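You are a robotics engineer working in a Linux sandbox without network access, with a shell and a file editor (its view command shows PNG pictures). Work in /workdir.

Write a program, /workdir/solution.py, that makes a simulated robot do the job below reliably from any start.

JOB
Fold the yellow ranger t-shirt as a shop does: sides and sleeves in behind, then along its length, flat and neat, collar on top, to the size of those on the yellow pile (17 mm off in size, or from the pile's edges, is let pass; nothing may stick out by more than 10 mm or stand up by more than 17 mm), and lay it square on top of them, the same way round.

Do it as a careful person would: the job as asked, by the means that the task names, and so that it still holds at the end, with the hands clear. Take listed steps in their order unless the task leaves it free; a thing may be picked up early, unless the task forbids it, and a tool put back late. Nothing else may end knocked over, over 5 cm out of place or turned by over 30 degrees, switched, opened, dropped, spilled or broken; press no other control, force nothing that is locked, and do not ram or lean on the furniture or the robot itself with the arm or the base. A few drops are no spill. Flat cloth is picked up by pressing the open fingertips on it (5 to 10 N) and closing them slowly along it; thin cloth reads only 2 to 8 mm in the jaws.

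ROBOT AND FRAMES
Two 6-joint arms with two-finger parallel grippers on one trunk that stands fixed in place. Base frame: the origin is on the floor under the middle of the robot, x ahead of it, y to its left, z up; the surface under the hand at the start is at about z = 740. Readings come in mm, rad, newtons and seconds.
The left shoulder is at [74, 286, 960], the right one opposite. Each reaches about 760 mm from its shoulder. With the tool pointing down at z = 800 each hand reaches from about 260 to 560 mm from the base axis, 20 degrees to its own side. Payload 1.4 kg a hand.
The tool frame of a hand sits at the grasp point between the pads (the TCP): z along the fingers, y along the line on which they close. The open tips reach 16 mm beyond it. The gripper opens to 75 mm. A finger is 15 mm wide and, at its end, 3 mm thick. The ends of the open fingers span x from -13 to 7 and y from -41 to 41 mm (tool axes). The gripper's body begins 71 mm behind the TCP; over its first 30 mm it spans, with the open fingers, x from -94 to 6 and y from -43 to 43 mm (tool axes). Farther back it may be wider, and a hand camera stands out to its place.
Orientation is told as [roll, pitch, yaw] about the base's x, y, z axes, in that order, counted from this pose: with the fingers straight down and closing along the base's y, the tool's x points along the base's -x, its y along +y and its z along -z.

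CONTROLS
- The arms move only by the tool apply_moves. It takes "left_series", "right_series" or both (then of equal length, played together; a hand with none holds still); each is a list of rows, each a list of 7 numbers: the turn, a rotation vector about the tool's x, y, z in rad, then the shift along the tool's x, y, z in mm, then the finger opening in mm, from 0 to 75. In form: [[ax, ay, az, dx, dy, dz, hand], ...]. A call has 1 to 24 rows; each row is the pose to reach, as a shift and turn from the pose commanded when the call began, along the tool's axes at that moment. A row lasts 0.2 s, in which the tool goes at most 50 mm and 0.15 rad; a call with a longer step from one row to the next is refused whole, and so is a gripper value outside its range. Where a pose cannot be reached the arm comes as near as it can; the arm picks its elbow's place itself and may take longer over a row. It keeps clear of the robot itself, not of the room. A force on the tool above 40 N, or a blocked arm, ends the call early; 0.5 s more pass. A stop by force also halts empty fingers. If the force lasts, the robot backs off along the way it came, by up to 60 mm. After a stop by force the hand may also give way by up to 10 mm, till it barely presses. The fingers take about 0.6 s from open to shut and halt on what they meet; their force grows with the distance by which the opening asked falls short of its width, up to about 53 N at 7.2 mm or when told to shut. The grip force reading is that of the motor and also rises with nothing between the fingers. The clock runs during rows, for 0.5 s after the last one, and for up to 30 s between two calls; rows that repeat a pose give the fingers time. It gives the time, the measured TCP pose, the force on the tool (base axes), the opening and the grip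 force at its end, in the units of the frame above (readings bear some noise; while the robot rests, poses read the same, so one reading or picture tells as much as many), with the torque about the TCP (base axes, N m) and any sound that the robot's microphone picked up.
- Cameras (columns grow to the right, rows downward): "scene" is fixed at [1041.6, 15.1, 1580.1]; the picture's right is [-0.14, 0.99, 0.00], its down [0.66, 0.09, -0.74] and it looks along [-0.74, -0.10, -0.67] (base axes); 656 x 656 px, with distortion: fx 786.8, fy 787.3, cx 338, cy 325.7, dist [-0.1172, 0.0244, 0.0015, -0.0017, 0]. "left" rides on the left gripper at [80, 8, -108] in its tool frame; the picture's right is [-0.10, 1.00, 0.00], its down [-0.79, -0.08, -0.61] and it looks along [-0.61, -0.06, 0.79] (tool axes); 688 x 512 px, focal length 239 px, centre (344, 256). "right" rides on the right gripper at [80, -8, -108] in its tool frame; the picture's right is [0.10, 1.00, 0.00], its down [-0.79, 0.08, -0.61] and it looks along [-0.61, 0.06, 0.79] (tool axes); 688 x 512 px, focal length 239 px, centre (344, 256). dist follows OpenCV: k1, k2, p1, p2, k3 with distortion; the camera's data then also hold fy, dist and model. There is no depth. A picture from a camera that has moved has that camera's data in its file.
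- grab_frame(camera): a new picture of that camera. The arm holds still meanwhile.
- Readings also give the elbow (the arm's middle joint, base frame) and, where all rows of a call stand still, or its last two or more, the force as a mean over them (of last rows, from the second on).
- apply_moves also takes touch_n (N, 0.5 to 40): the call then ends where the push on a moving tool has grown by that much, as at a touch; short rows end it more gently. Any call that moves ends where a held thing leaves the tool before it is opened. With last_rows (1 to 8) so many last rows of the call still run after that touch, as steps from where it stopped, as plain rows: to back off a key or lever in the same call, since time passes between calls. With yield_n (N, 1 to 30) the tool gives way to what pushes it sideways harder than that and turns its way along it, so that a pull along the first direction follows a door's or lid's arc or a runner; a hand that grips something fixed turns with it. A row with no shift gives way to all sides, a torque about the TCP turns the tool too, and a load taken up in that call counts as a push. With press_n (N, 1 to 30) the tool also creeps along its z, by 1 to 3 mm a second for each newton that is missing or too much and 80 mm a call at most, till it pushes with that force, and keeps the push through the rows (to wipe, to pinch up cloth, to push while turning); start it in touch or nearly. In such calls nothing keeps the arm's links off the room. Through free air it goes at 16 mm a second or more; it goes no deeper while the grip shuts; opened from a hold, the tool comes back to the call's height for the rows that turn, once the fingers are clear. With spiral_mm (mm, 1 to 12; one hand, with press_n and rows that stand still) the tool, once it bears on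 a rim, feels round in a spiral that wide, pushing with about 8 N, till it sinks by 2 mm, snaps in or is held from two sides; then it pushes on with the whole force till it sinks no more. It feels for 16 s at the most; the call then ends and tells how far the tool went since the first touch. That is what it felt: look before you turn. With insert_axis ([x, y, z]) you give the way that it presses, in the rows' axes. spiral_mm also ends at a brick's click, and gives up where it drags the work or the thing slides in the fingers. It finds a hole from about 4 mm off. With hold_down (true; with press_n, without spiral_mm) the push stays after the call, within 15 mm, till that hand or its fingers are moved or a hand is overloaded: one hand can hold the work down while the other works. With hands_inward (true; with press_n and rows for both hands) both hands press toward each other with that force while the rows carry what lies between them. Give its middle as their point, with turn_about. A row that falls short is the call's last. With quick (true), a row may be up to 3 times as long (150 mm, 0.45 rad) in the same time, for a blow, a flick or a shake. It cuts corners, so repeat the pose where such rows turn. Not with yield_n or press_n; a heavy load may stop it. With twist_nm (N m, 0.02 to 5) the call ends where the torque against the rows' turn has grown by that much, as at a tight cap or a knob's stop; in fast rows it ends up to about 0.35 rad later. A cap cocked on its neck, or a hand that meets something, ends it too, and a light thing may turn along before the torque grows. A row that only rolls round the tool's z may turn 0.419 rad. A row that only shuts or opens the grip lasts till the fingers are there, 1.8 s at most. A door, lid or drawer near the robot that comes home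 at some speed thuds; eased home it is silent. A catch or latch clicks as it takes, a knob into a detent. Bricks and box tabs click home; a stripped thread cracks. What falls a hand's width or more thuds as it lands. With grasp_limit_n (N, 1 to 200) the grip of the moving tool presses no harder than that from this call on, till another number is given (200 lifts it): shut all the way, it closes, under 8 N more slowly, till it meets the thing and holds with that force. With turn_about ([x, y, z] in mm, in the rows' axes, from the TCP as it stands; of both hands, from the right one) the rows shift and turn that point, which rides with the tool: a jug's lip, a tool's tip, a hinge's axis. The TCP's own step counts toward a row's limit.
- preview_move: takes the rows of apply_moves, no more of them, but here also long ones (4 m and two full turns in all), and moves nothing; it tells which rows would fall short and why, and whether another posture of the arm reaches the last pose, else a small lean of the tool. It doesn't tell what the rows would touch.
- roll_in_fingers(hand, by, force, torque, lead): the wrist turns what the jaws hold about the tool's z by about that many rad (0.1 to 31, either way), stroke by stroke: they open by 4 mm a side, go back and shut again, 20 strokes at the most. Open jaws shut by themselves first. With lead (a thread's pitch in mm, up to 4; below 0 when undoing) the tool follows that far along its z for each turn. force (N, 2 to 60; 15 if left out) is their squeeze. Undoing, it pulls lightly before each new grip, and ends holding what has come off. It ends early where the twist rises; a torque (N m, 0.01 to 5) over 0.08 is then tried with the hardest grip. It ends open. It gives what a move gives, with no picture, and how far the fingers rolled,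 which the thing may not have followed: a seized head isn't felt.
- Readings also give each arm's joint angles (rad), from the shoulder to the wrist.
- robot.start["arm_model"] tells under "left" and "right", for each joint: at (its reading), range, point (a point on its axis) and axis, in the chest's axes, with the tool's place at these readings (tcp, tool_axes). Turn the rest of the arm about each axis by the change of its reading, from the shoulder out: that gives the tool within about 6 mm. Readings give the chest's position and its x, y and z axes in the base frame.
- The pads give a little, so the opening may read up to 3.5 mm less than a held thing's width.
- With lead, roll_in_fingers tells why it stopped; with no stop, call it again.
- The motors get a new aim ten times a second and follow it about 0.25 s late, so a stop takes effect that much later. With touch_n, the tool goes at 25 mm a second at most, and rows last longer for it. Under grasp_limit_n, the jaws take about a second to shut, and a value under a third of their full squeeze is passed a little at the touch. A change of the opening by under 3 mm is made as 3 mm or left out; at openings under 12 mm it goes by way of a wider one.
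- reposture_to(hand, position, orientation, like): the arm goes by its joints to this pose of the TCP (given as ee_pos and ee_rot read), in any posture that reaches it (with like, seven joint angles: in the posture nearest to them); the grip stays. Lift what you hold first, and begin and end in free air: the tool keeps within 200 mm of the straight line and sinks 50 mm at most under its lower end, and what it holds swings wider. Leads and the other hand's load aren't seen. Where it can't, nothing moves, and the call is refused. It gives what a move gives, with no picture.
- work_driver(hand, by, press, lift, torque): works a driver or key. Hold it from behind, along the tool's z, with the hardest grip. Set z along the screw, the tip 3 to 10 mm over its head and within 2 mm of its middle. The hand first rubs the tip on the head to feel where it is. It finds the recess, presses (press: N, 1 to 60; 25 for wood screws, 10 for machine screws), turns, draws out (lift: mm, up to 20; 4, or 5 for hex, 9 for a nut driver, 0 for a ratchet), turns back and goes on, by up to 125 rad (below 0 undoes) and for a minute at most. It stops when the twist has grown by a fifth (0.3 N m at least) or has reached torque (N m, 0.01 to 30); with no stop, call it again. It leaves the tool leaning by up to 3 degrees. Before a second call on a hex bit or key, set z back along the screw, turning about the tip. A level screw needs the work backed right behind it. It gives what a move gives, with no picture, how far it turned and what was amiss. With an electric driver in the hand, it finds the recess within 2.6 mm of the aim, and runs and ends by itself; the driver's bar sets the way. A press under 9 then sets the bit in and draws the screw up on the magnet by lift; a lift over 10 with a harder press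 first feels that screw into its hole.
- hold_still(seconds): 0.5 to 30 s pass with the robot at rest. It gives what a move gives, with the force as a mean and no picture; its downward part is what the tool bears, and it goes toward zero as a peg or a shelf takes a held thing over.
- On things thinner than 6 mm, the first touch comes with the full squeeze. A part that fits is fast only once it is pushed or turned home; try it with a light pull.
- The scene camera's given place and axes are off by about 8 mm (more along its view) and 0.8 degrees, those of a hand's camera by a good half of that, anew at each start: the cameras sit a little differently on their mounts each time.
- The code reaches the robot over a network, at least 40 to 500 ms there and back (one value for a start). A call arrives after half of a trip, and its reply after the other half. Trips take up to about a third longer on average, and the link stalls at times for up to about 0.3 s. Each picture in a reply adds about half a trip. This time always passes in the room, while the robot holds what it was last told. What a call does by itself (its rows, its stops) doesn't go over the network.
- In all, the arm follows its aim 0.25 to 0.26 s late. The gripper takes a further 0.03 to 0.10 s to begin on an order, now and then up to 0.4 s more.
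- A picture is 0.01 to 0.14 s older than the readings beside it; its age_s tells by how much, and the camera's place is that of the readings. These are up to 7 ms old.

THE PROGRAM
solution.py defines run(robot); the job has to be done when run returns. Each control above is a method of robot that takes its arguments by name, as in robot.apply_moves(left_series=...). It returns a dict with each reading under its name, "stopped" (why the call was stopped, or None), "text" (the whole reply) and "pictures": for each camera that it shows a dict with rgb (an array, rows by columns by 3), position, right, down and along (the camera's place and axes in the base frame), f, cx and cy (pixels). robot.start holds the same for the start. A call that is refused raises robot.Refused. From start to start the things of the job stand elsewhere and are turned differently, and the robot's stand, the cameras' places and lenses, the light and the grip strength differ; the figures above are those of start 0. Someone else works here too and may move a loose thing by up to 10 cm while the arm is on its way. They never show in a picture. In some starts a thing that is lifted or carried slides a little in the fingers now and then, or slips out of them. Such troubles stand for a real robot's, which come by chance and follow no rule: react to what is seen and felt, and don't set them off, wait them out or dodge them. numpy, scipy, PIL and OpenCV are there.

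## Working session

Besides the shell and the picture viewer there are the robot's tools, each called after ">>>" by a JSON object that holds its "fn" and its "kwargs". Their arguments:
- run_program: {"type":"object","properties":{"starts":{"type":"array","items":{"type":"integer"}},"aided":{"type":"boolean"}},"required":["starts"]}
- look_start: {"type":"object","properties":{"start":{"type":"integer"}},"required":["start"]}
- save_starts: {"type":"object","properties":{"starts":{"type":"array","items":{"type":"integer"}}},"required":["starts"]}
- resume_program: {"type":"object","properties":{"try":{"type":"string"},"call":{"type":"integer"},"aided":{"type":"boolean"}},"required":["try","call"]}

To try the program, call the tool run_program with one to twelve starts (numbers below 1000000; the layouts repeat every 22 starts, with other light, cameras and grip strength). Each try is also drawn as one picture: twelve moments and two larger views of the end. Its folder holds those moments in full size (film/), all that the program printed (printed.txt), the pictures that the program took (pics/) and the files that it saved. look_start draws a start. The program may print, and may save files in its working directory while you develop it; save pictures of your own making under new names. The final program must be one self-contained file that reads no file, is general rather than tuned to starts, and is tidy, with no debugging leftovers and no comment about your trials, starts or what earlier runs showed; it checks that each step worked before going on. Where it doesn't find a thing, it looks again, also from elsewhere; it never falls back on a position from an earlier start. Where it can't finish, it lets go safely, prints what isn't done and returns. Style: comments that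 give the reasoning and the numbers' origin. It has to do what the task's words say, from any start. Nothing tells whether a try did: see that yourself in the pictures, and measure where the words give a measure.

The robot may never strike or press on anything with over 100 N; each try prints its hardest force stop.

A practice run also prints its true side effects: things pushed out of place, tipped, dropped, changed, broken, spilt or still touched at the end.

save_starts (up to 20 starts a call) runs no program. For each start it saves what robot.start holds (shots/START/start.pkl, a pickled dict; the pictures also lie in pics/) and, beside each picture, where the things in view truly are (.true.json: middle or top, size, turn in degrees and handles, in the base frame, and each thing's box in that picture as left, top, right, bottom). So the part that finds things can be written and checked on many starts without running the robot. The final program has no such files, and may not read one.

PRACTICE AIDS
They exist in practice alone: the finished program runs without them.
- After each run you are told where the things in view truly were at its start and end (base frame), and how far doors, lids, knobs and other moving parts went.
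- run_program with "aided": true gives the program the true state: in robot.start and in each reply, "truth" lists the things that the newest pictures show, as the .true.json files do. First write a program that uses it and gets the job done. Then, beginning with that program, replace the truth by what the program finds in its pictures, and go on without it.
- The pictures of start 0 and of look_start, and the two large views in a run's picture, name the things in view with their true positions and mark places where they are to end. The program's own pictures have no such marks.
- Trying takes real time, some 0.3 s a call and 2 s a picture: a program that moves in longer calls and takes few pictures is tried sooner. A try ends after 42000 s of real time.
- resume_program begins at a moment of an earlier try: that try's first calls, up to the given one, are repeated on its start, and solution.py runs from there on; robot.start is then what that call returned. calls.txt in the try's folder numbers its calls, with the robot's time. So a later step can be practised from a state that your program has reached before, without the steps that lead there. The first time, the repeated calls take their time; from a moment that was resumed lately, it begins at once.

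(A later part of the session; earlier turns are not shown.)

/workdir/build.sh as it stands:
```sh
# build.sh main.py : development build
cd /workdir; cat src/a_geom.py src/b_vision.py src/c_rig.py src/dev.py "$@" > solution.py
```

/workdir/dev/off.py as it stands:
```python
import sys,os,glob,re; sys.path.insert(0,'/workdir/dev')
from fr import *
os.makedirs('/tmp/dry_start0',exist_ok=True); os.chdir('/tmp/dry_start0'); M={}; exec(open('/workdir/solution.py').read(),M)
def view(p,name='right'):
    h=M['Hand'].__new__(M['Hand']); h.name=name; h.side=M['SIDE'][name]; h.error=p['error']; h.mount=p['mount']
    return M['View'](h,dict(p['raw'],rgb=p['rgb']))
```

```bash
cd /workdir; sed -n 225,345p src/d_job.py
```

```text
        # A finger may hide part of the crease, so the points nearest to each end are taken.
        self.crease = np.array([-np.median(crease[np.argsort(abs(crease[:, 0] - a))[:45], 1]) for a in (70, 340)])
        self.sleeve_tip = sleeve[sleeve[:, 1] > sleeve[:, 1].max() - 4].mean(0)
        out_of_shape = cKDTree(q).query(SPREAD.points[SPREAD.points[:, 1] > 30])[0].max()
        D.say('after S', shirt, 'seen', seen, 'first', np.round(self.crease), 'tip', self.sleeve_tip.round(), 'OUT', round(out_of_shape))  #dev
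        return out_of_shape

    def turn_over(self):
        """Pick the shirt up along one fold line and lay it down on its face: that side ends behind."""
        rig, grips = self.rig, self.approach_shirt()
        side, hem_hand, collar_hand = self.side, self.hem_hand, self.collar_hand
        # The near hand leans out of the way of the other arm.
        k, aside = grips[hem_hand], side * self.shirt.v * rad(35)
        self.pinch_up(hem_hand, k, 46)
        rig.go({hem_hand: [hem_hand.station(hem_hand.key[:2], TABLE + 15, k[3], k[4:] + aside)]})
        k = grips[collar_hand]
        rig.jump(collar_hand, collar_hand.station(k[:2], TABLE + 60, k[3], k[4:]))
        self.pinch_up(collar_hand, k, 46)
        self.lay_face_down(grips, -side * self.shirt.v, aside)
        # Small wrinkles are pulled out by the later folds. The limit eases as the tries run out.
        limits = (24, 32, 45)
        limits = D.var('REDO', limits)  #dev
        for tries, limit in enumerate(limits):
            if tries:
                self.lay_again()
            if self.measure_turned() < limit and (abs(self.crease - 92) < 28).all():
                return
        raise Failed('the shirt did not come to lie flat on its face')

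    def lay_again(self):
        """Hang the turned shirt up by its crease, so that its wrinkles fall out, and lay it down anew."""
        rig, shirt, back = self.rig, self.shirt, self.side * self.shirt.v
        edges = {hand: shirt.at(a, -self.side * b)
                 for hand, a, b in zip((self.hem_hand, self.collar_hand), (40, 380), self.crease)}

        def stations(inside, heights):
            return {hand: hand.station(edge + inside * back, heights[hand], shirt.angle) for hand, edge in edges.items()}

        # The crease lies too far out for a level pinch, so two fingertips draw it nearer first.
        rig.bring(stations(20, dict.fromkeys(edges, TABLE + 60)))
        heights = rig.touch_down(stations(20, dict.fromkeys(edges, TABLE + 3)), load=10, opening=13)
        rig.go({hand: [k] for hand, k in stations(125, heights).items()}, speed=120)
        rig.go({hand: [k] for hand, k in stations(115, dict.fromkeys(edges, TABLE + 60)).items()})
        grips = {}
        for hand, edge in edges.items():
            edge = edge + 100 * back
            edge = edge - (rig.view(hand).edge_beyond(edge, -back, TABLE + 2, reach=60) or 0) * back
            D.say('edge', hand.name, (edge - edges[hand]) @ back)  #dev
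            k = hand.station(edge + 6 * back, TABLE + 1, shirt.angle, back * rad(3), level=True)
            self.pinch_up(hand, k, 38, back)
            grips[hand] = moved(k, 19 * back)
        self.lay_face_down(grips, back, 0)

    def fold_second_side(self):
        """Fold the near side and its sleeve over the back, to the width of the pile's shirts."""
        rig, side, shirt, tip = self.rig, self.side, self.shirt, self.sleeve_tip
        out = side * shirt.v
        folds = np.clip(FOLDED[1] - self.crease - [5, 2], 80, 110)
        edges = {self.hem_hand: shirt.at(35, side * 166), self.collar_hand: shirt.at(tip[0] - 10, side * (tip[1] - 8))}
        held, yaws = {}, {self.hem_hand: shirt.angle, self.collar_hand: shirt.angle - side * np.pi}
        rig.bring({hand: hand.station(edge - 10 * out, TABLE + 60, yaws[hand]) for hand, edge in edges.items()})
        for hand, edge in edges.items():
            offset = rig.view(hand).edge_beyond(edge, out, TABLE)
            D.say('edge', hand.name, offset)  #dev
            # No more than 30 mm of the edge go into the jaws: so short a piece springs flat again.
            held[hand] = edge + ((offset or 0) - 30) * out
            self.pinch_up(hand, hand.station(held[hand] + 20 * out, TABLE, yaws[hand], level=True), 40, -out, least=1.5)
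        ways = {}
        # Each hand goes over a flattened half circle round the fold, so that the cloth stays slack.
        for (hand, xy), fold, rest in zip(held.items(), folds, (4, 9)):
            a, b = shirt.local(xy) * [1, side]
            radius = b - fold
            ways[hand] = [hand.station(shirt.at(a, side * (fold + radius * np.cos(np.pi * s) + 4 * s)),
                                       TABLE + rest * s + (0.6 * radius + 8) * np.sin(np.pi * s), yaws[hand])
                          for s in np.linspace(0.2, 1, 8)]
        rig.go(ways, speed=120)
        rig.release(rig.hands, -out, sweep=22)

    def swing_round(self):
        """Slide the strip round under two fingertips, till the collar points at the robot."""
        rig, side = self.rig, self.side
        strip = self.measure_strip()
        D.name('B')  #dev
        # The cloth lags some 10 degrees behind the fingers.
        angle, lag = rad(186) * side, rad(10) * side
        goal = np.array([460, max(38 + 7 * side, self.work_y - 22)])

        def ends(s, heights):
            now = Frame(strip.at(215, 0) * (1 - s) + goal * s, strip.angle + (angle - strip.angle) * s)
            stretch = 4 * min(4 * s, 1)
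            collar, hem = self.collar_hand, self.hem_hand
            return {collar: collar.station(now.at(160 + stretch, 0), heights[collar], now.angle - side * np.pi,
                                           (0, -side * rad(15) * s)),
                    hem: hem.station(now.at(-180 - stretch, 0), heights[hem],
                                     strip.angle - side * np.pi / 2 + (angle - strip.angle) * 0.7 * s)}

        stations = ends(0, {self.collar_hand: TABLE + 6, self.hem_hand: TABLE + 2})
        rig.bring({hand: moved(k, z=60) for hand, k in stations.items()})
        heights = rig.touch_down(stations, load=10, opening=13)
        steps = [ends(s, heights) for s in np.linspace(0.1, 1, 10)]
        rig.go({hand: [step[hand] for step in steps] for hand in rig.hands}, speed=120)
        rig.go({hand: [hand.within_reach(moved(hand.key, z=70))] for hand in rig.hands})
        self.shirt = Frame(goal - 215 * unit(angle - lag), angle - lag)

    def fold_in_half(self):
        """Take the shoulders and lay them over onto the hem."""
        rig = self.rig
        strip = self.measure_strip()
        D.name('R')  #dev
        ahead = wrap(strip.angle - np.pi)
        across = {hand: -hand.side * (np.clip(abs(strip.side_at(380, -hand.side)), strip.width / 2 - 8, 100) - 16)
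                  for hand in rig.hands}

        def station(hand, a, z, level=False, wider=20, tilt=0):
            # The hands stand side by side only if they lean apart. In the air they
            # aim wider, as the soft arms give way before the cloth between them is taut.
            return hand.station(strip.at(a, across[hand] - wider * hand.side), z, ahead - hand.side * np.pi / 2,
                                hand.side * strip.v * rad(33) + strip.u * rad(tilt), level)

        held, empty = {}, rig.hands
        rig.bring({hand: station(hand, 425, TABLE + 60) for hand in rig.hands})
```

```bash
cd /workdir; cat src/a_geom.py src/b_vision.py
```

```text
import re
from itertools import product, takewhile

import cv2
import numpy as np
from scipy import ndimage
from scipy.optimize import least_squares
from scipy.spatial import cKDTree
from scipy.spatial.transform import Rotation
from scipy.stats import theilslopes

# Lengths are mm and angles rad, in the base frame. A place on the shirt is
# (a, b): a from the hem toward the collar, b to the left of the middle line.
# With both sides in, the shirt is a "strip"; folded in half as well, a "packet".

HANDS = ('left', 'right')
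SIDE = {'left': 1, 'right': -1}
UP = np.array([0, 0, 1.0])
TABLE = 743.0       # height of the fingertips on one flat shirt on the table
PILE_TOP = 802.0    # three folded shirts of 21 mm on the table
FOLDED = np.array([229.0, 189.0])   # length and width of a shirt on the pile
PRINT_AT = -27.5    # a pile shirt's print, from its middle toward the collar
FOLD_LINE = 100     # b of the first fold: half the folded width, and 5 for the bend
HELD_AT = 147       # a packet is carried this far from its fold, just short of the hem under it

# Half the outline of the spread shirt, from the middle of the hem round to the
# back of the neck, measured in the hand cameras' pictures.
HALF_SHIRT = np.array([(0, 0), (0, 166.4), (264, 167), (248, 204), (342, 264), (399, 166),
                       (438, 66), (450, 55), (441, 39), (436, 14), (435, 0)], float)
SHIRT = np.vstack([HALF_SHIRT[1:], (HALF_SHIRT[1:-1] * [1, -1])[::-1]])

rad = np.radians


class Failed(Exception):
    """A step did not work and cannot be made good."""


# ------------------------------------------------------------------ geometry

def unit(angle):
    return np.array([np.cos(angle), np.sin(angle)])


def perp(u):
    return np.array([-u[1], u[0]])


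def bearing(u):
    return np.arctan2(u[1], u[0])


def wrap(angle):
    return (angle + np.pi) % (2 * np.pi) - np.pi


def norm(x):
    return np.linalg.norm(x, axis=-1)


def turn(vector):
    """Rotation matrix of a rotation vector."""
    return cv2.Rodrigues(np.asarray(vector, float))[0]


def turn_vector(matrix):
    return Rotation.from_matrix(matrix).as_rotvec()


class Frame:
    """An origin and a direction in the table's plane."""

    def __init__(self, origin, angle):
        self.origin, self.angle = np.array(origin, float), float(angle)
        self.u = unit(angle)
        self.v = perp(self.u)

    def at(self, a, b):
        return self.origin + a * self.u + b * self.v

    def local(self, points):
        return (points - self.origin) @ np.array([self.u, self.v]).T

    def world(self, points):
        return self.origin + points @ np.array([self.u, self.v])

    def __repr__(self): return '(%.0f,%.0f %.1f)' % (*self.origin, np.degrees(self.angle))  #dev


def between(start, end, share):
    """The frame part of the way along the circular arc from one frame to another."""
    swing = wrap(end.angle - start.angle)
    chord = Frame((0, 0), (share - 1) * swing / 2).world(end.origin - start.origin)
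    length = share * np.sinc(share * swing / 2 / np.pi) / np.sinc(swing / 2 / np.pi)
    return Frame(start.origin + length * chord, start.angle + share * swing)


# ---------------------------------------------------------------- kinematics
# A "station" of a hand is [x, y, z, yaw, lean x, lean y]: the point between the
# fingertips, the hand's turn about the vertical, and the angle and direction in
# which the fingers point away from straight down. Stations interpolate linearly.
# The link lengths and joint ranges are those of robot.start["arm_model"].

STRAIGHT_DOWN = np.diag([-1.0, 1, -1])
TIPS = np.array([-1.0, 0, 16])          # between the fingertips, in tool axes
WRIST = np.array([-44.1, 0, -166.3])    # where the last two axes meet, in tool axes
BASE = {hand: np.array([60.0, 300 * SIDE[hand]]) for hand in HANDS}   # first axes
BEAM_EDGE = np.array([165.0, 845])      # x and z of the trunk's upper front edge
UPPER_ARM, FOREARM, WRIST_LINK, SHOULDER_OUT, SHOULDER_Z = 264.0, 252.2, 74.0, 20.0, 960.0


def pose_of(k):
    R = turn([k[5], -k[4], 0]) @ turn([0, 0, k[3]]) @ STRAIGHT_DOWN
    return k[:3] - R @ TIPS, R


def station_of(p, R, yaw_near=0.0):
    z = R[:, 2]
    across = max(norm(z[:2]), 1e-9)
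    lean = z[:2] / across * np.arctan2(across, -z[2])
    yaw = bearing((turn([lean[1], -lean[0], 0]).T @ R @ STRAIGHT_DOWN)[:, 0])
    return np.r_[p + R @ TIPS, yaw_near + wrap(yaw - yaw_near), lean]


def moved(k, xy=(0, 0), z=0.0):
    return k + np.r_[xy, z, 0, 0, 0]


def posture(hand, p, R):
    """Elbow-up solution: the arm's stretch, its joint angles, their axes and points on these."""
    wrist, z = p + R @ WRIST, R[:, 2]
    azimuth = bearing(wrist[:2] - BASE[hand])
    out, across = np.r_[unit(azimuth), 0], np.r_[perp(unit(azimuth)), 0]
    link = z - (z @ across) * across
    link /= norm(link)
    shoulder = np.r_[BASE[hand], SHOULDER_Z] + SHOULDER_OUT * out
    pitch_point = wrist - WRIST_LINK * link
    span = pitch_point - shoulder
    stretch = norm(span)
    at_shoulder = np.arccos(np.clip((UPPER_ARM**2 + stretch**2 - FOREARM**2) / (2 * UPPER_ARM * stretch), -1, 1))
    at_elbow = np.arccos(np.clip((UPPER_ARM**2 + FOREARM**2 - stretch**2) / (2 * UPPER_ARM * FOREARM), -1, 1))
    q2 = np.arctan2(span @ out, span[2]) - at_shoulder
    q3 = np.pi - at_elbow + 0.24        # the forearm is cranked by 0.24 rad
    q4 = np.arctan2(link @ out, link[2]) % (2 * np.pi) - q2 - q3
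    swing = np.cross(across, link)
    q6 = np.arctan2(np.cross(swing, R[:, 0]) @ z, swing @ R[:, 0])
    elbow = shoulder + UPPER_ARM * (np.sin(q2) * out + np.cos(q2) * UP)
    return (stretch, np.array([azimuth, q2, q3, q4, np.arcsin(z @ across), q6]),
            np.array([UP, across, across, across, swing, z]),
            np.array([shoulder - SHOULDER_OUT * out, shoulder, elbow, pitch_point, wrist, wrist]))


def displaced(p, R, axes, points, error):
    """The tool's pose when the joints stand off their readings by small offsets.

    The readings are trimmed so that a hand that points straight down in front of its
    shoulder is where it reads: a fixed shift cancels the wrist's offsets there."""
    spin = axes * error[:6, None]
    trim = error[13:16] - error[3:6] @ TRIMMED[3:]
    return p + np.cross(spin, p - points).sum(0) + trim, turn(spin.sum(0)) @ R


def tool_travel(p, R):
    """How the tool of the left arm moves with each joint, in mm a rad."""
    axes, points = posture('left', p, R)[2:]
    return np.cross(axes, p - points)


TRIMMED = tool_travel(np.array([400.0, 300, 780]), STRAIGHT_DOWN)


# -------------------------------------------------------------------- vision

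def colour_masks(rgb):
    """The smoothed picture, and where it shows cloth and bare table.

    Yellow cloth and its green print lack blue, which tells them from the grey
    table in any light; orange wood lacks green as well."""
    image = cv2.GaussianBlur(rgb.astype(np.float32), (0, 0), 0.8) + 2
    r, g, b = np.moveaxis(image, 2, 0)
    cloth = (b < 0.62 * g) & (g > 0.66 * r) & (g > 30)
    cloth = cv2.morphologyEx(cloth.astype(np.uint8), cv2.MORPH_OPEN, np.ones((3, 3), np.uint8)) > 0
    bare = (b > 0.7 * g) & (g > 0.75 * np.median(g[cloth] if cloth.any() else g))
    return image, cloth, bare


def cloth_edges(image, cloth):
    """Sub-pixel points where cloth borders on bare table, and their outward normals."""
    contours, _ = cv2.findContours(cloth.astype(np.uint8), cv2.RETR_EXTERNAL, cv2.CHAIN_APPROX_NONE)
    steps = np.arange(-4, 4.1, 0.5)
    points, normals = [np.zeros((0, 2))], [np.zeros((0, 2))]
    for contour in contours:
        if cv2.contourArea(contour) < 300:
            continue
        line = ndimage.gaussian_filter1d(contour[:, 0].astype(float), 2, axis=0, mode='wrap')
        along = np.roll(line, -2, 0) - np.roll(line, 2, 0)
        out = along[:, ::-1] * [-1, 1] / (norm(along)[:, None] + 1e-9)
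        probe = line[:, None] + steps[:, None] * out[:, None]
        g, b = (ndimage.map_coordinates(image[..., c], [probe[..., 1], probe[..., 0]], order=1, mode='nearest')
                for c in (1, 2))
        yellow = g - b
        inner, outer = yellow[:, :3].mean(1), yellow[:, -3:].mean(1)
        # Outside must lie table, not the picture's border or a dark finger.
        good = (((probe > 1) & (probe < np.array(cloth.shape[::-1]) - 2)).all((1, 2))
                & (g[:, -1] > 0.62 * g[:, 0]) & (b[:, -1] > 0.66 * g[:, -1]) & (inner - outer > 12))
        share = np.clip((yellow - outer[:, None]) / (inner - outer + 1e-6)[:, None], 0, 1)
        points.append((line + (share.sum(1) * 0.5 - 3.8)[:, None] * out)[good])
        normals.append(out[good])
    return np.vstack(points), np.vstack(normals)


class View:
    """One picture of a hand camera, with what is needed to lay it onto a level plane."""

    def __init__(self, hand, picture):
        self.hand = hand
        self.focal, self.centre = picture['f'], np.array([picture['cx'], picture['cy']])
        place, axes = camera_pose(picture)
        R = axes @ hand.mount[1].T
        self.tool = (place - R @ hand.mount[0], R)
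        self.joints = posture(hand.name, *self.tool)[2:]
        self.image, self.cloth, self.bare = colour_masks(picture['rgb'])
        self.edge, self.outward = cloth_edges(self.image, self.cloth)

    def camera(self, error=None):
        """Place, axes and focal length of the camera, put right by the hand's errors."""
        e = self.hand.error if error is None else error
        p, R = displaced(*self.tool, *self.joints, e)
        return (p + R @ (self.hand.mount[0] + e[6:9]), R @ self.hand.mount[1] @ turn(e[9:12]),
                self.focal * (1 + e[12]))

    def on_plane(self, pixels, z, error=None):
        place, axes, focal = self.camera(error)
        rays = np.c_[(pixels - self.centre) / focal, np.ones(len(pixels))] @ axes.T
        return place[:2] + rays[:, :2] * ((z - place[2]) / np.minimum(rays[:, 2], -1e-3))[:, None]

    def pixels(self, xy, z):
        place, axes, focal = self.camera()
        q = (np.concatenate([xy, np.full_like(xy[..., :1], z)], -1) - place) @ axes
        return q[..., :2] / np.maximum(q[..., 2:], 1) * focal + self.centre

    def sample(self, layer, xy, z):
        at = self.pixels(xy, z).astype(np.float32)
        return cv2.remap(layer.astype(np.float32), at[..., 0], at[..., 1], cv2.INTER_LINEAR)

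    def outline(self, z):
        """The cloth's edge on the plane z: points, outward normals and a pixel's size in mm."""
        points = self.on_plane(self.edge, z)
        along = self.on_plane(self.edge + self.outward[:, ::-1] * [-1, 1], z) - points
        out = self.on_plane(self.edge + self.outward, z) - points
        normals = along[:, ::-1] * [-1, 1] / (norm(along)[:, None] + 1e-9)
        size = (normals * out).sum(1)
        return points, normals * np.sign(size)[:, None], np.abs(size)

    def edge_beyond(self, xy, outward, z, reach=30):
        """How far the cloth's edge lies from a point in the direction outward, or None."""
        points, normals, _ = self.outline(z)
        ahead, aside = Frame(xy, bearing(outward)).local(points).T
        near = (abs(ahead) < reach) & (abs(aside) < 7) & (normals @ outward > 0.3)
        return float(np.median(ahead[near])) if near.sum() >= 4 else None

    def print_middle(self, xy, z):
        """The middle of the green print within a folded shirt's reach of a point, or None."""
        grid = xy + 2.0 * np.stack(np.mgrid[-70:71, -70:71], -1)
        green = self.sample(self.cloth & (self.image[..., 1] > 1.1 * self.image[..., 0]), grid, z) > 0.5
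        return grid[green].mean(0) if green.sum() > 150 else None

    def fingertips(self):
        """Pixels of the two wide-open fingertips, or None."""
        light = self.image[..., :2].max(2)
        tips = []
        for x, y in np.round(self.tip_pixels(NO_ERROR)).astype(int):
            patch = light[y - 22:y + 40, x - 25:x + 26]
            dark, bright = np.percentile(patch, [8, 70])
            labels, count = ndimage.label(patch < dark + 0.35 * (bright - dark))
            if bright < 1.4 * dark or not labels[-1].any():
                return None
            rows, columns = np.nonzero(labels == np.bincount(labels[-1][labels[-1] > 0]).argmax())
            if rows.min() == 0:
                return None
            tips.append([x - 25 + columns[rows <= rows.min() + 2].mean(), y - 22 + rows.min()])
        return np.array(tips)

    def tip_pixels(self, error):
        q = (OPEN_TIPS - self.hand.mount[0] - error[6:9]) @ (self.hand.mount[1] @ turn(error[9:12]))
        return q[:, :2] / q[:, 2:] * self.focal * (1 + error[12]) + self.centre


# The corners of the open fingertips that stand highest in the picture, in tool axes.
OPEN_TIPS = np.array([[3.0, -39.3, 16], [3.0, 39.3, 16]])

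# Spread of a hand's errors: six joint offsets, the camera's shift and turn on its
# mount, its focal length, and a shift of the whole arm. They follow the stated
# tolerances: degrees in the wrist, millimetres and half a degree for the camera.
ERROR_SPREAD = np.r_[rad([0.8, 0.4, 0.5, 2.7, 1.5, 2.4]), 3, 3, 6, rad([0.3] * 3), 0.01, 2, 4, 2]
NO_ERROR = np.zeros(len(ERROR_SPREAD))


def camera_pose(picture):
    u, _, vt = np.linalg.svd(np.array([picture['right'], picture['down'], picture['along']]).T)
    return np.array(picture['position'], float), u @ vt


class Template:
    """An outline, clockwise seen from above, as dense points with outward normals."""

    def __init__(self, corners):
        points, normals = [], []
        for a, b in zip(corners, np.roll(corners, -1, 0)):
            count = max(1, int(norm(b - a)))
            points.append(a + ((np.arange(count) + 0.5) / count)[:, None] * (b - a))
            normals.append(np.tile(perp(b - a) / norm(b - a), (count, 1)))
        self.corners, self.points, self.normals = corners, np.vstack(points), np.vstack(normals)
        # Normals count in the match, so that an edge is not taken for the one that faces it.
        self.tree = cKDTree(np.c_[self.points, 15 * self.normals])

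    def match(self, frame, points, normals):
        """For edge points: the distance to the outline, and its nearest points and normals."""
        distance, index = self.tree.query(np.c_[frame.local(points), 15 * frame.local(normals + frame.origin)])
        return distance, self.points[index], self.normals[index]

    def fit(self, frame, points, normals, reach=(60, 40, 25, 15, 12, 12)):
        """Pull the frame onto the edge points; also gives the share of the outline that is seen there."""
        for limit in reach:
            distance, near, facing = self.match(frame, points, normals)
            use = distance < limit
            if use.sum() < 30:
                return frame, 0.0
            q, n = frame.local(points[use]), facing[use]
            gap = ((q - near[use]) * n).sum(1)
            weight = 1 / np.sqrt(1 + (4 * gap / limit)**2)
            lever = (q[:, 0] * n[:, 1] - q[:, 1] * n[:, 0]) / 200
            A = np.c_[n, lever] * weight[:, None]
            da, db, swing = np.linalg.solve(A.T @ A + 0.3 * np.eye(3), A.T @ (gap * weight))
            frame = Frame(frame.at(da, db), frame.angle + swing / 200)
        return frame, float(np.mean(cKDTree(frame.local(points)).query(self.points)[0] < 8))

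    def agreement(self, frame, points, normals):
        """The share of the edge points near the outline that lie right on it."""
        distance = self.match(frame, points, normals)[0]
        return float(np.sum(distance < 10) / max(np.sum(distance < 40), 30))

    def search(self, views, z, ignore=()):
        """The frame in which the outline best covers cloth and is ringed by table; and a score, 1 at best."""
        cell, corner, size = 8.0, np.array([-200.0, -1100]), 93
        grid = corner + cell * np.stack(np.mgrid[:170, :250], -1)
        evidence = np.zeros(grid.shape[:2], np.float32)
        for view in views:
            evidence += view.sample(view.cloth.astype(int) - view.bare, grid, z)
        evidence = np.clip(evidence, -1, 1)
        for polygon in ignore:
            cv2.fillPoly(evidence, [np.round((polygon - corner) / cell)[:, ::-1].astype(np.int32)], 0)
        middle, best = self.points.mean(0), (-1, None)
        for angle in rad(np.arange(-180, 180, 6)):
            inside = np.zeros((size, size), np.float32)
            polygon = Frame((size // 2, size // 2), angle).world((self.corners - middle) / cell)
            cv2.fillPoly(inside, [np.round(polygon[:, ::-1]).astype(np.int32)], 1)
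            kernel = 2 * inside - cv2.dilate(inside, np.ones((9, 9), np.uint8))
            score = cv2.filter2D(evidence, -1, kernel, borderType=cv2.BORDER_CONSTANT) / np.abs(kernel).sum()
            i = np.unravel_index(score.argmax(), score.shape)
            if score[i] > best[0]:
                best = (score[i], Frame(Frame(grid[i], angle).at(*-middle), angle))
        return best[1], float(best[0])


def calibrate(views, shirt):
    """Fit the shirt's frame and both hands' errors to all pictures of the spread shirt.

    The readings are off by degrees, which is centimetres on the table. The shirt is
    a flat target of known outline, and the fingertips show how each camera is mounted."""
    hands = list({view.hand.name: view.hand for view in views}.values())
    tips = [view.fingertips() for view in views]
    for limit in (70, 35, 18, 12):
        matches = []
        for view in views:
            points, normals, size = (x[::3] for x in view.outline(TABLE))
            distance, near, facing = SPREAD.match(shirt, points, normals)
            use = (distance < limit) & (size < 8)
            matches.append((view.edge[::3][use], near[use], facing[use], size[use]))

        def unpack(x):
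            return Frame(x[:2], x[2] / 200), {h.name: e * ERROR_SPREAD for h, e in zip(hands, x[3:].reshape(len(hands), -1))}

        def residuals(x):
            frame, errors = unpack(x)
            parts = []
            for view, tip, (pixels, near, facing, size) in zip(views, tips, matches):
                error = errors[view.hand.name]
                gap = ((frame.local(view.on_plane(pixels, TABLE, error)) - near) * facing).sum(1) / (size + 0.7)
                # Neighbouring edge points share their errors, hence the small weight.
                parts.append(0.4 * gap / (1 + (8 * gap / limit)**2)**0.25)
                if tip is not None:
                    parts.append(np.tanh((view.tip_pixels(error) - tip).ravel() / 15) * 7)
            return np.concatenate(parts + [x[3:]])

        x = np.r_[shirt.origin, shirt.angle * 200, np.concatenate([h.error / ERROR_SPREAD for h in hands])]
        shirt, errors = unpack(least_squares(residuals, x, max_nfev=6).x)
        for hand in hands:
            hand.recalibrate(errors[hand.name])
    return shirt


class Oblong(Frame):
    """A roughly oblong outline. The frame sits in the middle of its rear edge."""

    def __init__(self, points, normals, angle):
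        # Four times the normals' direction is the same on all four sides.
        angle += np.angle(np.exp(4j * (np.arctan2(normals[:, 1], normals[:, 0]) - angle)).sum()) / 4
        for _ in range(3):
            frame = Frame((0, 0), angle)
            q, n = frame.local(points), frame.local(normals)
            sides = [q[n @ facing > 0.8] for facing in ((-1, 0), (1, 0), (0, 1), (0, -1))]
            if min(map(len, sides)) < 15:
                raise Failed('the cloth does not show four edges')
            slopes = [theilslopes(*side[::max(1, len(side) // 60)].T[::-1])[0] for side in sides[2:]]
            angle += np.mean(slopes)
        rear, front, left, right = (np.median(side[:, i // 2]) for i, side in enumerate(sides))
        super().__init__(frame.at(rear, (left + right) / 2), frame.angle)
        self.length, self.width = front - rear, left - right
        self.points, self.normals = self.local(points), n
        self.middle = Frame(self.at(self.length / 2, 0), self.angle)

    def side_at(self, a, side):
        """Where the left (side 1) or the right (side -1) edge runs at a."""
        near = (abs(self.points[:, 0] - a) < 30) & (side * self.normals[:, 1] > 0.7)
        return np.median(self.points[near, 1]) if near.sum() > 4 else side * self.width / 2

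    def __repr__(self): return Frame.__repr__(self) + ' %.0f x %.0f' % (self.length, self.width)  #dev


SPREAD = Template(SHIRT)
ON_PILE = Template(np.array([(-1, 1), (1, 1), (1, -1), (-1, -1)]) * FOLDED / 2)
```

```bash
cd /workdir; cat src/c_rig.py src/dev.py; cat dev/low.py; cat res.sh
```

```text
# -------------------------------------------------------------------- motion

class Hand:
    """One arm: its latest readings, its errors, and the station it was last sent to."""

    def __init__(self, name, start):
        self.name, self.side, self.error = name, SIDE[name], NO_ERROR
        self.read(start)
        p, R = self.reading
        place, axes = camera_pose(start['pictures'][name])
        self.mount = (R.T @ (place - p), R.T @ axes)
        self.key, self.opening = station_of(p, R), 75.0

    def read(self, reply):
        self.reading = (np.array(reply[self.name + '_ee_pos'], float),
                        Rotation.from_euler('xyz', reply[self.name + '_ee_rot']).as_matrix() @ STRAIGHT_DOWN)
        self.gap = reply[self.name + '_finger_gap']

    def true_pose(self, p, R):
        return displaced(p, R, *posture(self.name, p, R)[2:], self.error)

    def command(self, k):
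        """The pose to ask for, so that the hand truly gets to the station."""
        p, R = pose_of(k)
        return displaced(p, R, *posture(self.name, p, R)[2:], -self.error)

    def recalibrate(self, error):
        asked = self.command(self.key)
        self.error = error
        self.key = station_of(*self.true_pose(*asked), self.key[3])

    def where(self):
        return station_of(*self.true_pose(*self.reading), self.key[3])

    def joints(self, k):
        """The joint readings at a station, as the robot counts them."""
        q = posture(self.name, *self.command(k))[1]
        return [-self.side * q[0], q[1], 0.0, q[2], q[3], np.pi / 2 + self.side * q[4], -self.side * q[5]]

    def slack(self, k):
        """How far a station is inside the arm's limits, about in rad; negative if outside."""
        stretch, q, _, _ = posture(self.name, *self.command(k))
        return min((502 - stretch) / 200, q[1] + 1.4, 2.95 - q[2], 1.48 - abs(q[3]), 1.98 - abs(q[5]))

    def clearance(self, k):
        """How far the camera and the wrist stay from the beam that carries the arms, on slack's scale."""
        p, R = self.command(k)
        return min(norm(np.maximum((p + R @ point)[[0, 2]] - BEAM_EDGE, 0)) - radius
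                   for point, radius in ((self.mount[0], 32), (WRIST, 58))) / 200

    def ease(self, stations):
        return min(min(self.slack(k), self.clearance(k)) for k in stations)

    def first_in_reach(self, stations):
        tried = []
        for k in stations:
            tried.append((self.slack(k), k))
            if tried[-1][0] >= 0:
                break
        return max(tried, key=lambda t: t[0])[1]

    def outward(self, xy):
        return unit(bearing(xy - BASE[self.name]))

    def station(self, xy, z, yaw, lean=(0, 0), level=False):
        """The station with the least extra lean, outward or inward, that brings it into reach.

        With level, the hand leans only about its closing line, so that both tips
        stay at one height, as a pinch needs."""
        out = self.outward(np.array(xy))
        if level:
            out = unit(yaw) * np.sign(unit(yaw) @ out)
        return self.first_in_reach(np.r_[xy, z, yaw, lean + extra * out]
                                   for extra in sorted(np.arange(-0.6, 0.8 if level else 1.1, 0.04), key=abs))

    def within_reach(self, k):
        return self.station(k[:2], k[2], k[3], k[4:])


class Rig:
    """Both arms, moved from station to station."""

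    def __init__(self, robot):
        self.robot = robot
        self.left, self.right = self.hands = [Hand(name, robot.start) for name in HANDS]
        self.reply = robot.start  #dev

    def other(self, hand):
        return self.left if hand is self.right else self.right

    def take_in(self, reply):
        for hand in self.hands:
            hand.read(reply)
        self.reply = reply  #dev
        return reply

    def jump(self, hand, k):
        """Go by the joints through free air, or straight if the robot finds no such way."""
        if hand.slack(k) < -0.1:
            D.say('UNREACHABLE', hand.name, k.round(2), hand.slack(k))  #dev
            raise Failed('the %s hand cannot reach its place' % hand.name)
        p, R = hand.command(k)
        try:
            # The hand's errors hold only for the posture that they were measured in.
            reply = self.take_in(self.robot.reposture_to(
                hand=hand.name, position=p.tolist(), like=[float(q) for q in hand.joints(k)],
                orientation=Rotation.from_matrix(R @ STRAIGHT_DOWN).as_euler('xyz').tolist()))
            hand.key = k.copy()
            if reply['stopped'] and norm((hand.where() - k)[:3]) > 30:
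                hand.key = hand.where()
                raise Failed('the %s arm was stopped on its way' % hand.name)
            D.note(self, [hand])  #dev
            if norm(np.array(self.reply[hand.name + '_joint angles']) - hand.joints(k)) > 0.3: D.say('POSTURE', self.reply[hand.name + '_joint angles'], np.round(hand.joints(k), 2))  #dev
        except self.robot.Refused as e:
            D.say('REFUSED jump', hand.name, k.round(2), hand.slack(k), e)  #dev
            self.go({hand: [k]})

    def bring(self, stations):
        """Bring both hands to their stations after a look, the looking hand first, as it is in the other's way."""
        for hand in self.right, self.left:
            self.jump(hand, stations[hand])

    def play(self, rows, **options):
        """Run rows of (station, opening) for each hand; False if the robot stopped them."""
        count = len(next(iter(rows.values())))
        for first in range(0, count, 24):
            series = {}
            for hand, path in rows.items():
                p0, R0 = hand.command(hand.key)
                poses = [(*hand.command(k), opening) for k, opening in path[first:first + 24]]
                series[hand.name + '_series'] = [
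                    [*turn_vector(R0.T @ R).tolist(), *(R0.T @ (p - p0)).tolist(), float(opening)]
                    for p, R, opening in poses]
                if min(hand.slack(k) for k, _ in path[first:first + 24:2]) < -0.04: D.bad(hand, path)  #dev
            reply = self.take_in(self.robot.apply_moves(**series, **options))
            if 'press_n' in options and not hasattr(D, 'seen'): D.seen = 1; open('reply.txt', 'w').write(reply['text'])  #dev
            row = re.search(r'row (\d+)', reply['stopped'] or '')
            last = min(count, first + (int(row.group(1)) if row else 24)) - 1
            for hand, path in rows.items():
                hand.key, hand.opening = path[last][0].copy(), path[last][1]
            D.note(self, rows)  #dev
            astray = [hand for hand in rows if reply['stopped'] or (
                hand.name + ' hand out of reach' in reply['text'] and norm((hand.where() - hand.key)[:3]) > 15)]
            for hand in astray:
                hand.key = hand.where()
            # Cloth that settles in the jaws is also reported as lost, so then the
            # move goes on, and the caller checks the grip afterwards.
            if reply['stopped'] and ('left the tool' not in reply['stopped'] or options):
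                return False
            if reply['stopped'] or (astray and last < count - 1):
                return self.go({hand: [k for k, _ in path[last + (not reply['stopped']):]] for hand, path in rows.items()},
                               opening={hand: path[-1][1] for hand, path in rows.items()}, **options)
        return True

    def go(self, ways, speed=150, opening=None, dwell=0, **options):
        """Move through each hand's list of stations, all hands in step."""
        ways = {hand: np.array([hand.key, *way]) for hand, way in ways.items()}
        need = 1e-3
        for way in ways.values():
            poses = [pose_of(k) for k in way]
            # A row lasts 0.2 s and may go 50 mm and 0.15 rad; a margin is kept.
            need = np.maximum(need, [max(norm(q - p) / min(0.2 * speed, 40), norm(turn_vector(R.T @ S)) / 0.12)
                                     for (p, R), (q, S) in zip(poses, poses[1:])])
        marks = np.r_[0, np.cumsum(need)]
        times = np.r_[np.linspace(0, marks[-1], int(np.ceil(marks[-1])) + 1)[1:], [marks[-1]] * dwell]
        rows = {}
        for hand, way in ways.items():
            width = hand.opening if opening is None else opening[hand] if isinstance(opening, dict) else opening
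            rows[hand] = [(np.array([np.interp(t, marks, x) for x in way.T]), width) for t in times]
        return self.play(rows, **options)

    def park(self, hand):
        """High up and to its own side, out of the other hand's way and view."""
        k = hand.station((300, 430 * hand.side), 1010, rad(-30 * hand.side))
        if norm((hand.key - k)[:3]) > 40:
            self.jump(hand, k)

    def view(self, hand):
        reply = self.robot.grab_frame(camera=hand.name)
        D.keep(self, hand, reply)  #dev
        return View(hand, reply['pictures'][hand.name])

    def look(self, hand, xy, yaw, distance=440, z=TABLE, alone=True):
        """A picture of a place from as nearly straight above as the arm reaches."""
        if alone:
            self.park(self.other(hand))
        # The middle of the part of the picture that the fingers leave free.
        sight = np.array([-np.sin(rad(11)), 0, np.cos(rad(11))])

        def aimed(tilt):
            k = np.r_[0, 0, 0, yaw, tilt * hand.outward(xy) - rad(11) * unit(yaw)]
            p, R = pose_of(k)
            k[:3] = np.r_[xy, z] - distance * R @ sight - R @ hand.mount[0] - p
            return k

        self.jump(hand, hand.first_in_reach(map(aimed, sorted(np.arange(-0.4, 1.0, 0.04), key=abs))))
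        if hand.opening < 75:
            self.play({hand: [(hand.key, 75.0)] * 2})
        return self.view(hand)

    def pinch(self, grips, opening, anchor=np.zeros(2), press=7, step=0):
        """Press the open tips on the cloth at the stations, from above, and gather the cloth between them.

        The finger on the side of anchor stays where it is while the other comes to it.
        With a step, that finger stands so many mm higher than the other, on thick cloth.
        Two hands pinch together only as mirror images, as they share the push's axis."""
        self.go({hand: [moved(k, z=30), moved(k, z=12)] for hand, k in grips.items()}, opening=opening)
        # Most of what the joints' friction leaves over is taken out on the last stretch.
        low = {}
        for hand, k in grips.items():
            miss = np.clip((hand.key - hand.where())[:3], -10, 10)
            low[hand] = moved(k, 0.8 * miss[:2], 3 + 0.5 * miss[2])
        self.go({hand: [k] for hand, k in low.items()})
        # A leaning hand skids along its lean as the soft joints give, so it pushes against that.
        axes = {hand: np.r_[-0.7 * k[4:], -1] for hand, k in low.items()}
        axis = np.mean([hand.command(k)[1].T @ axes[hand] for hand, k in low.items()], 0)
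        push = dict(press_n=press, insert_axis=(axis / norm(axis)).tolist())
        self.play({hand: [(k, opening)] * 3 for hand, k in low.items()}, **push)
        # Steps of some mm close slowly; under 12 mm the gripper can only be shut outright.
        widths = [*np.linspace(opening, 13, round((opening - 13) / (5 if step else 7)) + 1)[1:], 0, 0]

        def closing(k, i, width):
            # Over a step, the hand rolls so that both tips stay down as they near each other.
            # The tiny shuffle keeps the tool moving, so that the push is kept up.
            roll = np.arctan2(step, max(width, 16)) - np.arctan2(step, opening)
            return k + np.r_[anchor * (opening - width) / 2 + 0.7 * (i % 2 == 0) * unit(k[3]), 0, 0, anchor * roll], width

        D.zs = [round(hand.where()[2]) for hand in grips]  #dev
        pressed = self.play({hand: [closing(k, i, width) for i, width in enumerate(widths)] for hand, k in low.items()}, **push)
        D.zs += [round(hand.where()[2]) for hand in grips]  #dev
        if not pressed or max(hand.gap for hand in grips) > 12:
            self.play({hand: [(hand.key, 0)] * 2 for hand in grips})
        # The push has sunk the commanded pose by some 30 mm, the arm being soft.
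        self.go({hand: [moved(hand.key, -36 * axis[:2], 36) if pressed else moved(hand.key, z=8)]
                 for hand, axis in axes.items()})
        for hand, axis in axes.items():
            if pressed:
                hand.key[:3] += (hand.key[2] - hand.where()[2] - 4) * axis
            D.say('PINCH', hand.name, 'op', opening, 'gap', hand.gap)  #dev

    def touch_down(self, stations, load, opening, depth=22):
        """Sink past the expected touch, then ease back to load mm beyond it; gives that height."""
        self.go({hand: [moved(k, z=10)] for hand, k in stations.items()}, opening=opening)
        self.go({hand: [moved(k, z=-depth)] for hand, k in stations.items()}, speed=45)
        heights = {hand: hand.where()[2] - load for hand in stations}
        self.go({hand: [moved(k, z=heights[hand] - k[2])] for hand, k in stations.items()})
        return heights

    def release(self, hands, away, sweep, opening=28):
        """Let pinched cloth go so that its standing ridge falls over toward away.

        The finger on that side opens while the other stays; then that one strokes the ridge over."""
        rows = {}
        for hand in hands:
            side = pose_of(hand.key)[1][:, 1]
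            side = side * np.sign(side[:2] @ away)
            side[2] = max(side[2], 0)
            rows[hand] = [(moved(hand.key, side[:2] * width / 2, side[2] * width / 2), width)
                          for width in (opening / 2, opening)]
        self.play(rows)
        self.go({hand: [hand.station(hand.key[:2] + away * sweep * share, hand.key[2] + rise, hand.key[3], hand.key[4:])
                        for share, rise in ((0.5, 5), (1, 10), (1, 40), (0.5, 80))] for hand in hands}, speed=130)


import os, pickle, time, sys, traceback
class Dev:
    def __init__(s):
        s.log=open('log.txt','w'); s.t0=time.time(); s.pics=[]; s.t=0; s.truth=None; s.pile=None; s.P={}
        m=re.search(r'start(\d+)',os.getcwd()); s.start=int(m.group(1)) if m else -1
    def say(s,*a): print('%5.1f w%4d'%(s.t,time.time()-s.t0),*a,file=s.log,flush=True)
    def who(s):
        n=[]; f=sys._getframe(2)
        while f and len(n)<2:
            if f.f_code.co_name not in('play','go','view','note','keep','<listcomp>','look'): n.append(f.f_code.co_name)
            f=f.f_back
        return '/'.join(n[::-1])
    def note(s,rig,hs):
        r=rig.reply; s.t=r['t']; f=lambda a:','.join('%d'%x for x in np.round(a))
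        s.say(s.who(),'|',' | '.join('%s %s e %s F %s g %.1f'%(h.name[0],f(h.where()[:3]),f((h.where()-h.key)[:3]),f(r[h.name+'_wrist_force']),h.gap) for h in hs),(r['stopped'] or '')[:70],[l[:110] for l in r['text'].split('\n') if 'short' in l or 'sound' in l] or '')
    def keep(s,rig,hand,r,name=None,cam=None):
        cam=cam or hand.name; p=dict(r['pictures'][cam]); name=name or s.who().split('/')[-1]
        p['raw']={k:v for k,v in p.items() if k!='rgb'}; p['error']=hand.error.copy(); p['mount']=hand.mount; p['truth']=r.get('truth'); p['key']=hand.key.copy()
        if cam!='scene':
            v=View.__new__(View); v.hand=hand; v.focal=p['f']; c,A=camera_pose(p); R=A@hand.mount[1].T; v.tool=(c-R@hand.mount[0],R); v.joints=posture(hand.name,*v.tool)[2:]
            c,A,f=v.camera(); p.update(position=c,right=A[:,0],down=A[:,1],along=A[:,2],f=f)
        s.pics.append((name,cam,p)); pickle.dump(s.pics,open('pics.pkl','wb'))
        for t in r.get('truth') or []:
            if 'ranger' in t['name']: s.truth=t
            if 'folded' in t['name'] and t['centre'][2]>785: s.pile=t
            if 'folded' in t['name']: s.P[int((t['centre'][2]-740)//21)]=t
    def shot(s,rig,name,*cams):
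        for c in cams: s.keep(rig,rig.left if c=='left' else rig.right,rig.robot.grab_frame(camera=c),name,c)
        s.tell(name)
    def name(s,name):
        if name=='H': s.piles('home')
        s.pics[-1]=(name,)+s.pics[-1][1:]; pickle.dump(s.pics,open('pics.pkl','wb')); s.tell(name)
    def tell(s,name):
        t=s.truth; f=lambda a:str(np.array(a).astype(int).tolist()).replace(' ','')
        if t: s.say('TRUE',name,'top',t['top_z'],'c',f(t['centre']),'own',f(t['own_corners']),'neck',f(t['neck']),'hd',s.heading(t),'sides',f(s.sides(t)),'cor',f(np.array(t['corners'])[:,:2]),'pile',s.pile and (f(s.pile['centre']),s.pile['yaw']+90))
    def sides(s,t):
        c=np.array(t['corners'])[:,:2]; c=np.roll(c,-int(np.argmin(c.sum(1))),0); return norm(np.roll(c,-1,0)-c)
    def heading(s,t):
        c=np.array(t['corners'])[:,:2]; e=np.roll(c,-1,0)-c; return round(np.degrees(np.angle(((e[:,0]+1j*e[:,1])**4).sum())/4),1)
    def bad(s,hand,path):
        k=min((k for k,_ in path),key=hand.slack); st,q,_,_=posture(hand.name,*hand.command(k)); v=[(502-st)/200,q[1]+1.4,2.95-q[2],1.48-abs(q[3]),1.98-abs(q[5])]
        s.say('PATH slack',hand.name[0],round(min(v),2),'s2346'[int(np.argmin(v))],k[:3].round(),np.degrees(k[3:]).round())
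    def rear(s,rig,Q=None,plan=None):
        if s.truth is None: s.pile={'centre':[0,0],'yaw':0}; return plan
        t=s.truth; h=np.array(t['own_corners'])[:2,:2]; f=Frame((h.mean(0)+np.array(t['neck'][:2]))/2,bearing(h[0]-h[1]))
        if Q is not None: s.q=f.local(Q)
        return f.world(s.q)
    K=0.35
    def true_pile(s): return Frame(Frame(s.pile['centre'][:2],rad(s.pile['yaw']+90)).at(-111,0),rad(s.pile['yaw']+90))
    def true_packet(s,near):
        c=np.array(s.truth['corners'])[:,:2]; h=rad(s.heading(s.truth)); h=near+wrap(4*(h-near))/4; f=Frame((0,0),h); q=f.local(c); a=np.sort(q[:,0]); b=np.sort(q[:,1])
        return Frame(f.at(a[:2].mean(),b.mean()),h),a[2:].mean()-a[:2].mean(),b[2:].mean()-b[:2].mean()
    def piles(s,name):
        if len(s.P)<3: return
        f=Frame(s.P[0]['centre'][:2],rad(s.P[0]['yaw']+90)); s.say('PILE',name,f,*[(*f.local(np.array(s.P[i]['centre'][:2])).round().astype(int).tolist(),int(s.P[i]['yaw']-s.P[0]['yaw'])) for i in(1,2)])
    def rel(s):
        if s.truth is None: return
        N=s.true_pile(); t,l,w=s.true_packet(N.angle); s.say('REL nose',N.local(t.origin).round(),'neck',N.local(np.array(s.truth['neck'][:2])).round(),'turn',round(np.degrees(t.angle-N.angle),1),'size',round(l),round(w),'top',s.truth['top_z'])
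    def placed(s,job,name):
        pile=job.pile; hand=job.rig.right; job.rig.look(hand,pile.middle.origin,pile.angle+rad(75),370,PILE_TOP+14)
        s.pics[-1][2].update(pile=dict(pile.__dict__,middle=pile.middle.origin),packet=dict(job.packet.__dict__,middle=0)); s.name(name); s.rel()
        job.rig.go({hand:[hand.within_reach(moved(hand.key,-75*hand.outward(hand.key[:2])))]}); job.rig.view(hand); s.pics[-1]=(name+'2',)+s.pics[-1][1:]; pickle.dump(s.pics,open('pics.pkl','wb'))
    def begin(s,robot,job):
        s.V=s.start//22; old,s.first=s.resume(robot); s.job=old or job; return s.job
    def skip(s,step):
        n=step.__name__
        if s.first and n!=s.first: return True
        s.first=None
        if n in STEPS: s.save(s.job,n)
    def pick(s,*a): return a[s.V%len(a)]
    def save(s,job,step):
        F=lambda f:(type(f).__name__,{k:v for k,v in f.__dict__.items() if k!='middle'}); d={k:(('F',)+F(v) if isinstance(v,Frame) else ('H',v.name) if isinstance(v,Hand) else ('V',v)) for k,v in job.__dict__.items() if k not in('rig','views','first_views')}
        pickle.dump((d,[dict(h.__dict__) for h in job.rig.hands],s.t),open('state_%s.pkl'%step,'wb')); s.say('STATE',step)
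    def resume(s,robot):
        t0=robot.start['t']
        if t0<5: return None,None
        import glob
        f=[f for f in sorted(glob.glob('/workdir/runs/*_start%d/state_*.pkl'%s.start)) if abs(pickle.load(open(f,'rb'))[2]-t0)<0.06][0]; s.say('RESUMED',f); s.t=t0
        d,hs,t=pickle.load(open(f,'rb')); job=Job.__new__(Job); rig=job.rig=Rig.__new__(Rig); rig.robot=robot; rig.reply=robot.start; rig.hands=[]
        for x in hs: h=Hand.__new__(Hand); h.__dict__=x; rig.hands.append(h)
        rig.left,rig.right=rig.hands; job.views=job.first_views=[]; s.V=int(re.search(r'(\d+)_start',os.getcwd()).group(1))-BASE_RUN
        for k,v in d.items():
            if v[0]=='F': C=globals()[v[1]]; x=C.__new__(C); x.__dict__=v[2]; x.middle=Frame(x.at(getattr(x,'length',0)/2,0),x.angle)
            else: x=getattr(rig,v[1]) if v[0]=='H' else v[1]
            setattr(job,k,x)
        step=f.split('state_')[1][:-4]
        return job,step
    def var(s,name,default):
        v=VARS.get(name); v=default if v is None else v[s.V%len(v)]
        if name in VARS and name not in('STOP','Y','U'): s.say('VAR',name,v)
        return v
VARS={}; BASE_RUN=0; STEPS=['turn_over','fold_second_side','swing_round','fold_in_half','bring_pile_near','lay_on_pile','pat_flat','put_pile_back']
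D=Dev()
import sys,ast; sys.path.insert(0,'/workdir/dev')
from off import *
Frame,Template=M['Frame'],M['Template']; ims=[]; rows=[]
for b in sys.argv[1:]:
  for d in sorted(glob.glob(f'/workdir/runs/{b}_start*')):
    T=open(d+'/log.txt').read(); s=d.split('start')[1]
    if 'TRUE H ' not in T: continue
    P=pics(b,s); x,y,t,l,w=map(float,re.findall(r'strip \((\S+),(\S+) (\S+)\) (\d+) x (\d+)',T)[-1]); strip=Frame((x,y),np.radians(t))
    G=lambda n:[np.array(ast.literal_eval(z)) for z in re.findall(r'TRUE '+n+r' top \S+ c (\S+) own (\S+) neck (\S+)',T)[-1]]
    d0,d1=strip.local(G('R')[1][:2,:2]),strip.local(G('halfH')[1][:2,:2]); sh=(d1-d0).mean(0); an=lambda d:np.degrees(np.arctan((d[0]-d[1])[0]/-(d[0]-d[1])[1]))
    E=[]; im=np.full((260,280,3),255,np.uint8)
    for c,sd,p in(('left',1,get(P,'fold_in_half','left')),('right',-1,get(P,'halfH'))):
        pts,nr,_=view(p,c).outline(744); q=strip.local(pts); n=strip.local(nr+strip.origin)
        use=(abs(q-[190,0])<[100,140]).all(1)&(-sd*n[:,1]>-0.5); E.append((pts[use],nr[use]))
        for z,u in zip(q,use): cv2.circle(im,(int(140+z[1]),int(z[0]-110)),0,((255,0,0) if sd>0 else (0,0,255)) if u else (170,170,170))
    f,seen=Template(np.array([(0,1),(430,1),(430,-1),(0,-1)])*[1,w/2]).fit(Frame(strip.at(150,0),strip.angle),*map(np.vstack,zip(*E)))
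    c=strip.local(f.world(np.array([(200,w/2),(0,w/2),(0,-w/2),(200,-w/2)]))); cv2.polylines(im,[np.c_[140+c[:,1],c[:,0]-110].astype(np.int32)],False,(0,200,0),1); cv2.putText(im,s,(100,120),0,0.5,0,1); ims.append(im)
    o=strip.local(f.origin); rows.append([*(o-sh),np.degrees(f.angle-strip.angle)-an(d1)+an(d0)]); print(s,'true',sh.round(),round(an(d1)-an(d0),1),'seen',o.round(),round(np.degrees(f.angle-strip.angle),1),round(seen,2))
print(np.mean(rows,0).round(1),np.std(rows,0).round(1)); save(ims,6)
# res.sh 'python VARS dict': build for resuming; variants count from the next run number
cd /workdir; bash build.sh src/d_job.py; echo "VARS=$1; BASE_RUN=$(( 10#$(ls runs | sort | tail -1 | cut -c1-3) + 1 ))" >> solution.py; tail -1 solution.py
```

```bash
cd /workdir; cat dev/off.py; cat dev/ed.py; ls runs | tail -30; python3 dev/low.py 045
```

```text
import sys,os,glob,re; sys.path.insert(0,'/workdir/dev')
from fr import *
os.makedirs('/tmp/dry_start0',exist_ok=True); os.chdir('/tmp/dry_start0'); M={}; exec(open('/workdir/solution.py').read(),M)
def view(p,name='right'):
    h=M['Hand'].__new__(M['Hand']); h.name=name; h.side=M['SIDE'][name]; h.error=p['error']; h.mount=p['mount']
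    return M['View'](h,dict(p['raw'],rgb=p['rgb']))
class Ed:
    def __init__(e,p): e.p='/workdir/src/'+p; e.s=open(e.p).read()
    def rep(e,a,b):
        assert e.s.count(a)==1,(e.s.count(a),a); e.s=e.s.replace(a,b)
    def cut(e,a,b,new=''):
        i=e.s.index(a); j=e.s.index(b,i) if b else len(e.s); e.s=e.s[:i]+new+e.s[j:]
    def save(e): open(e.p,'w').write(e.s)
043_start5489
043_start5514
043_start5537
043_start5561
043_start5585
043_start5609
044_start5610
044_start5615
044_start5622
044_start5625
044_start5641
044_start5651
044_start5652
044_start5653
044_start5655
044_start5657
044_start5661
044_start5668
045_start5678
045_start5679
045_start5682
045_start5687
045_start5702
045_start5707
045_start5708
045_start5714
045_start5728
045_start5733
045_start5737
045_start5738
5678 true [147.   8.] -2.2 seen [144.  -6.] -1.8 0.29
5679 true [150.   6.] -0.0 seen [146.  11.] -2.6 0.28
5682 true [150.   5.] -2.5 seen [146.   4.] -1.3 0.34
5687 true [149.  -1.] -0.9 seen [144.  -5.] -0.1 0.31
5702 true [151. -11.] 0.0 seen [148. -18.] 1.6 0.28
5707 true [153.  -2.] 1.0 seen [147.   1.] -0.1 0.27
5708 true [150.  -3.] 1.5 seen [144.  -5.] 0.1 0.28
5714 true [146.  22.] -1.4 seen [141.  21.] -2.3 0.31
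5728 true [154.   2.] -0.6 seen [148.  -1.] -1.9 0.29
5733 true [148.  -3.] 0.6 seen [144.  -7.] 0.9 0.28
5737 true [151.  -0.] 0.7 seen [145.   1.] 2.2 0.28
5738 true [153.   8.] 0.7 seen [151.  11.] 0.4 0.34
[-4.3 -1.9 -0.1] [1.5 4.9 1.3]
```

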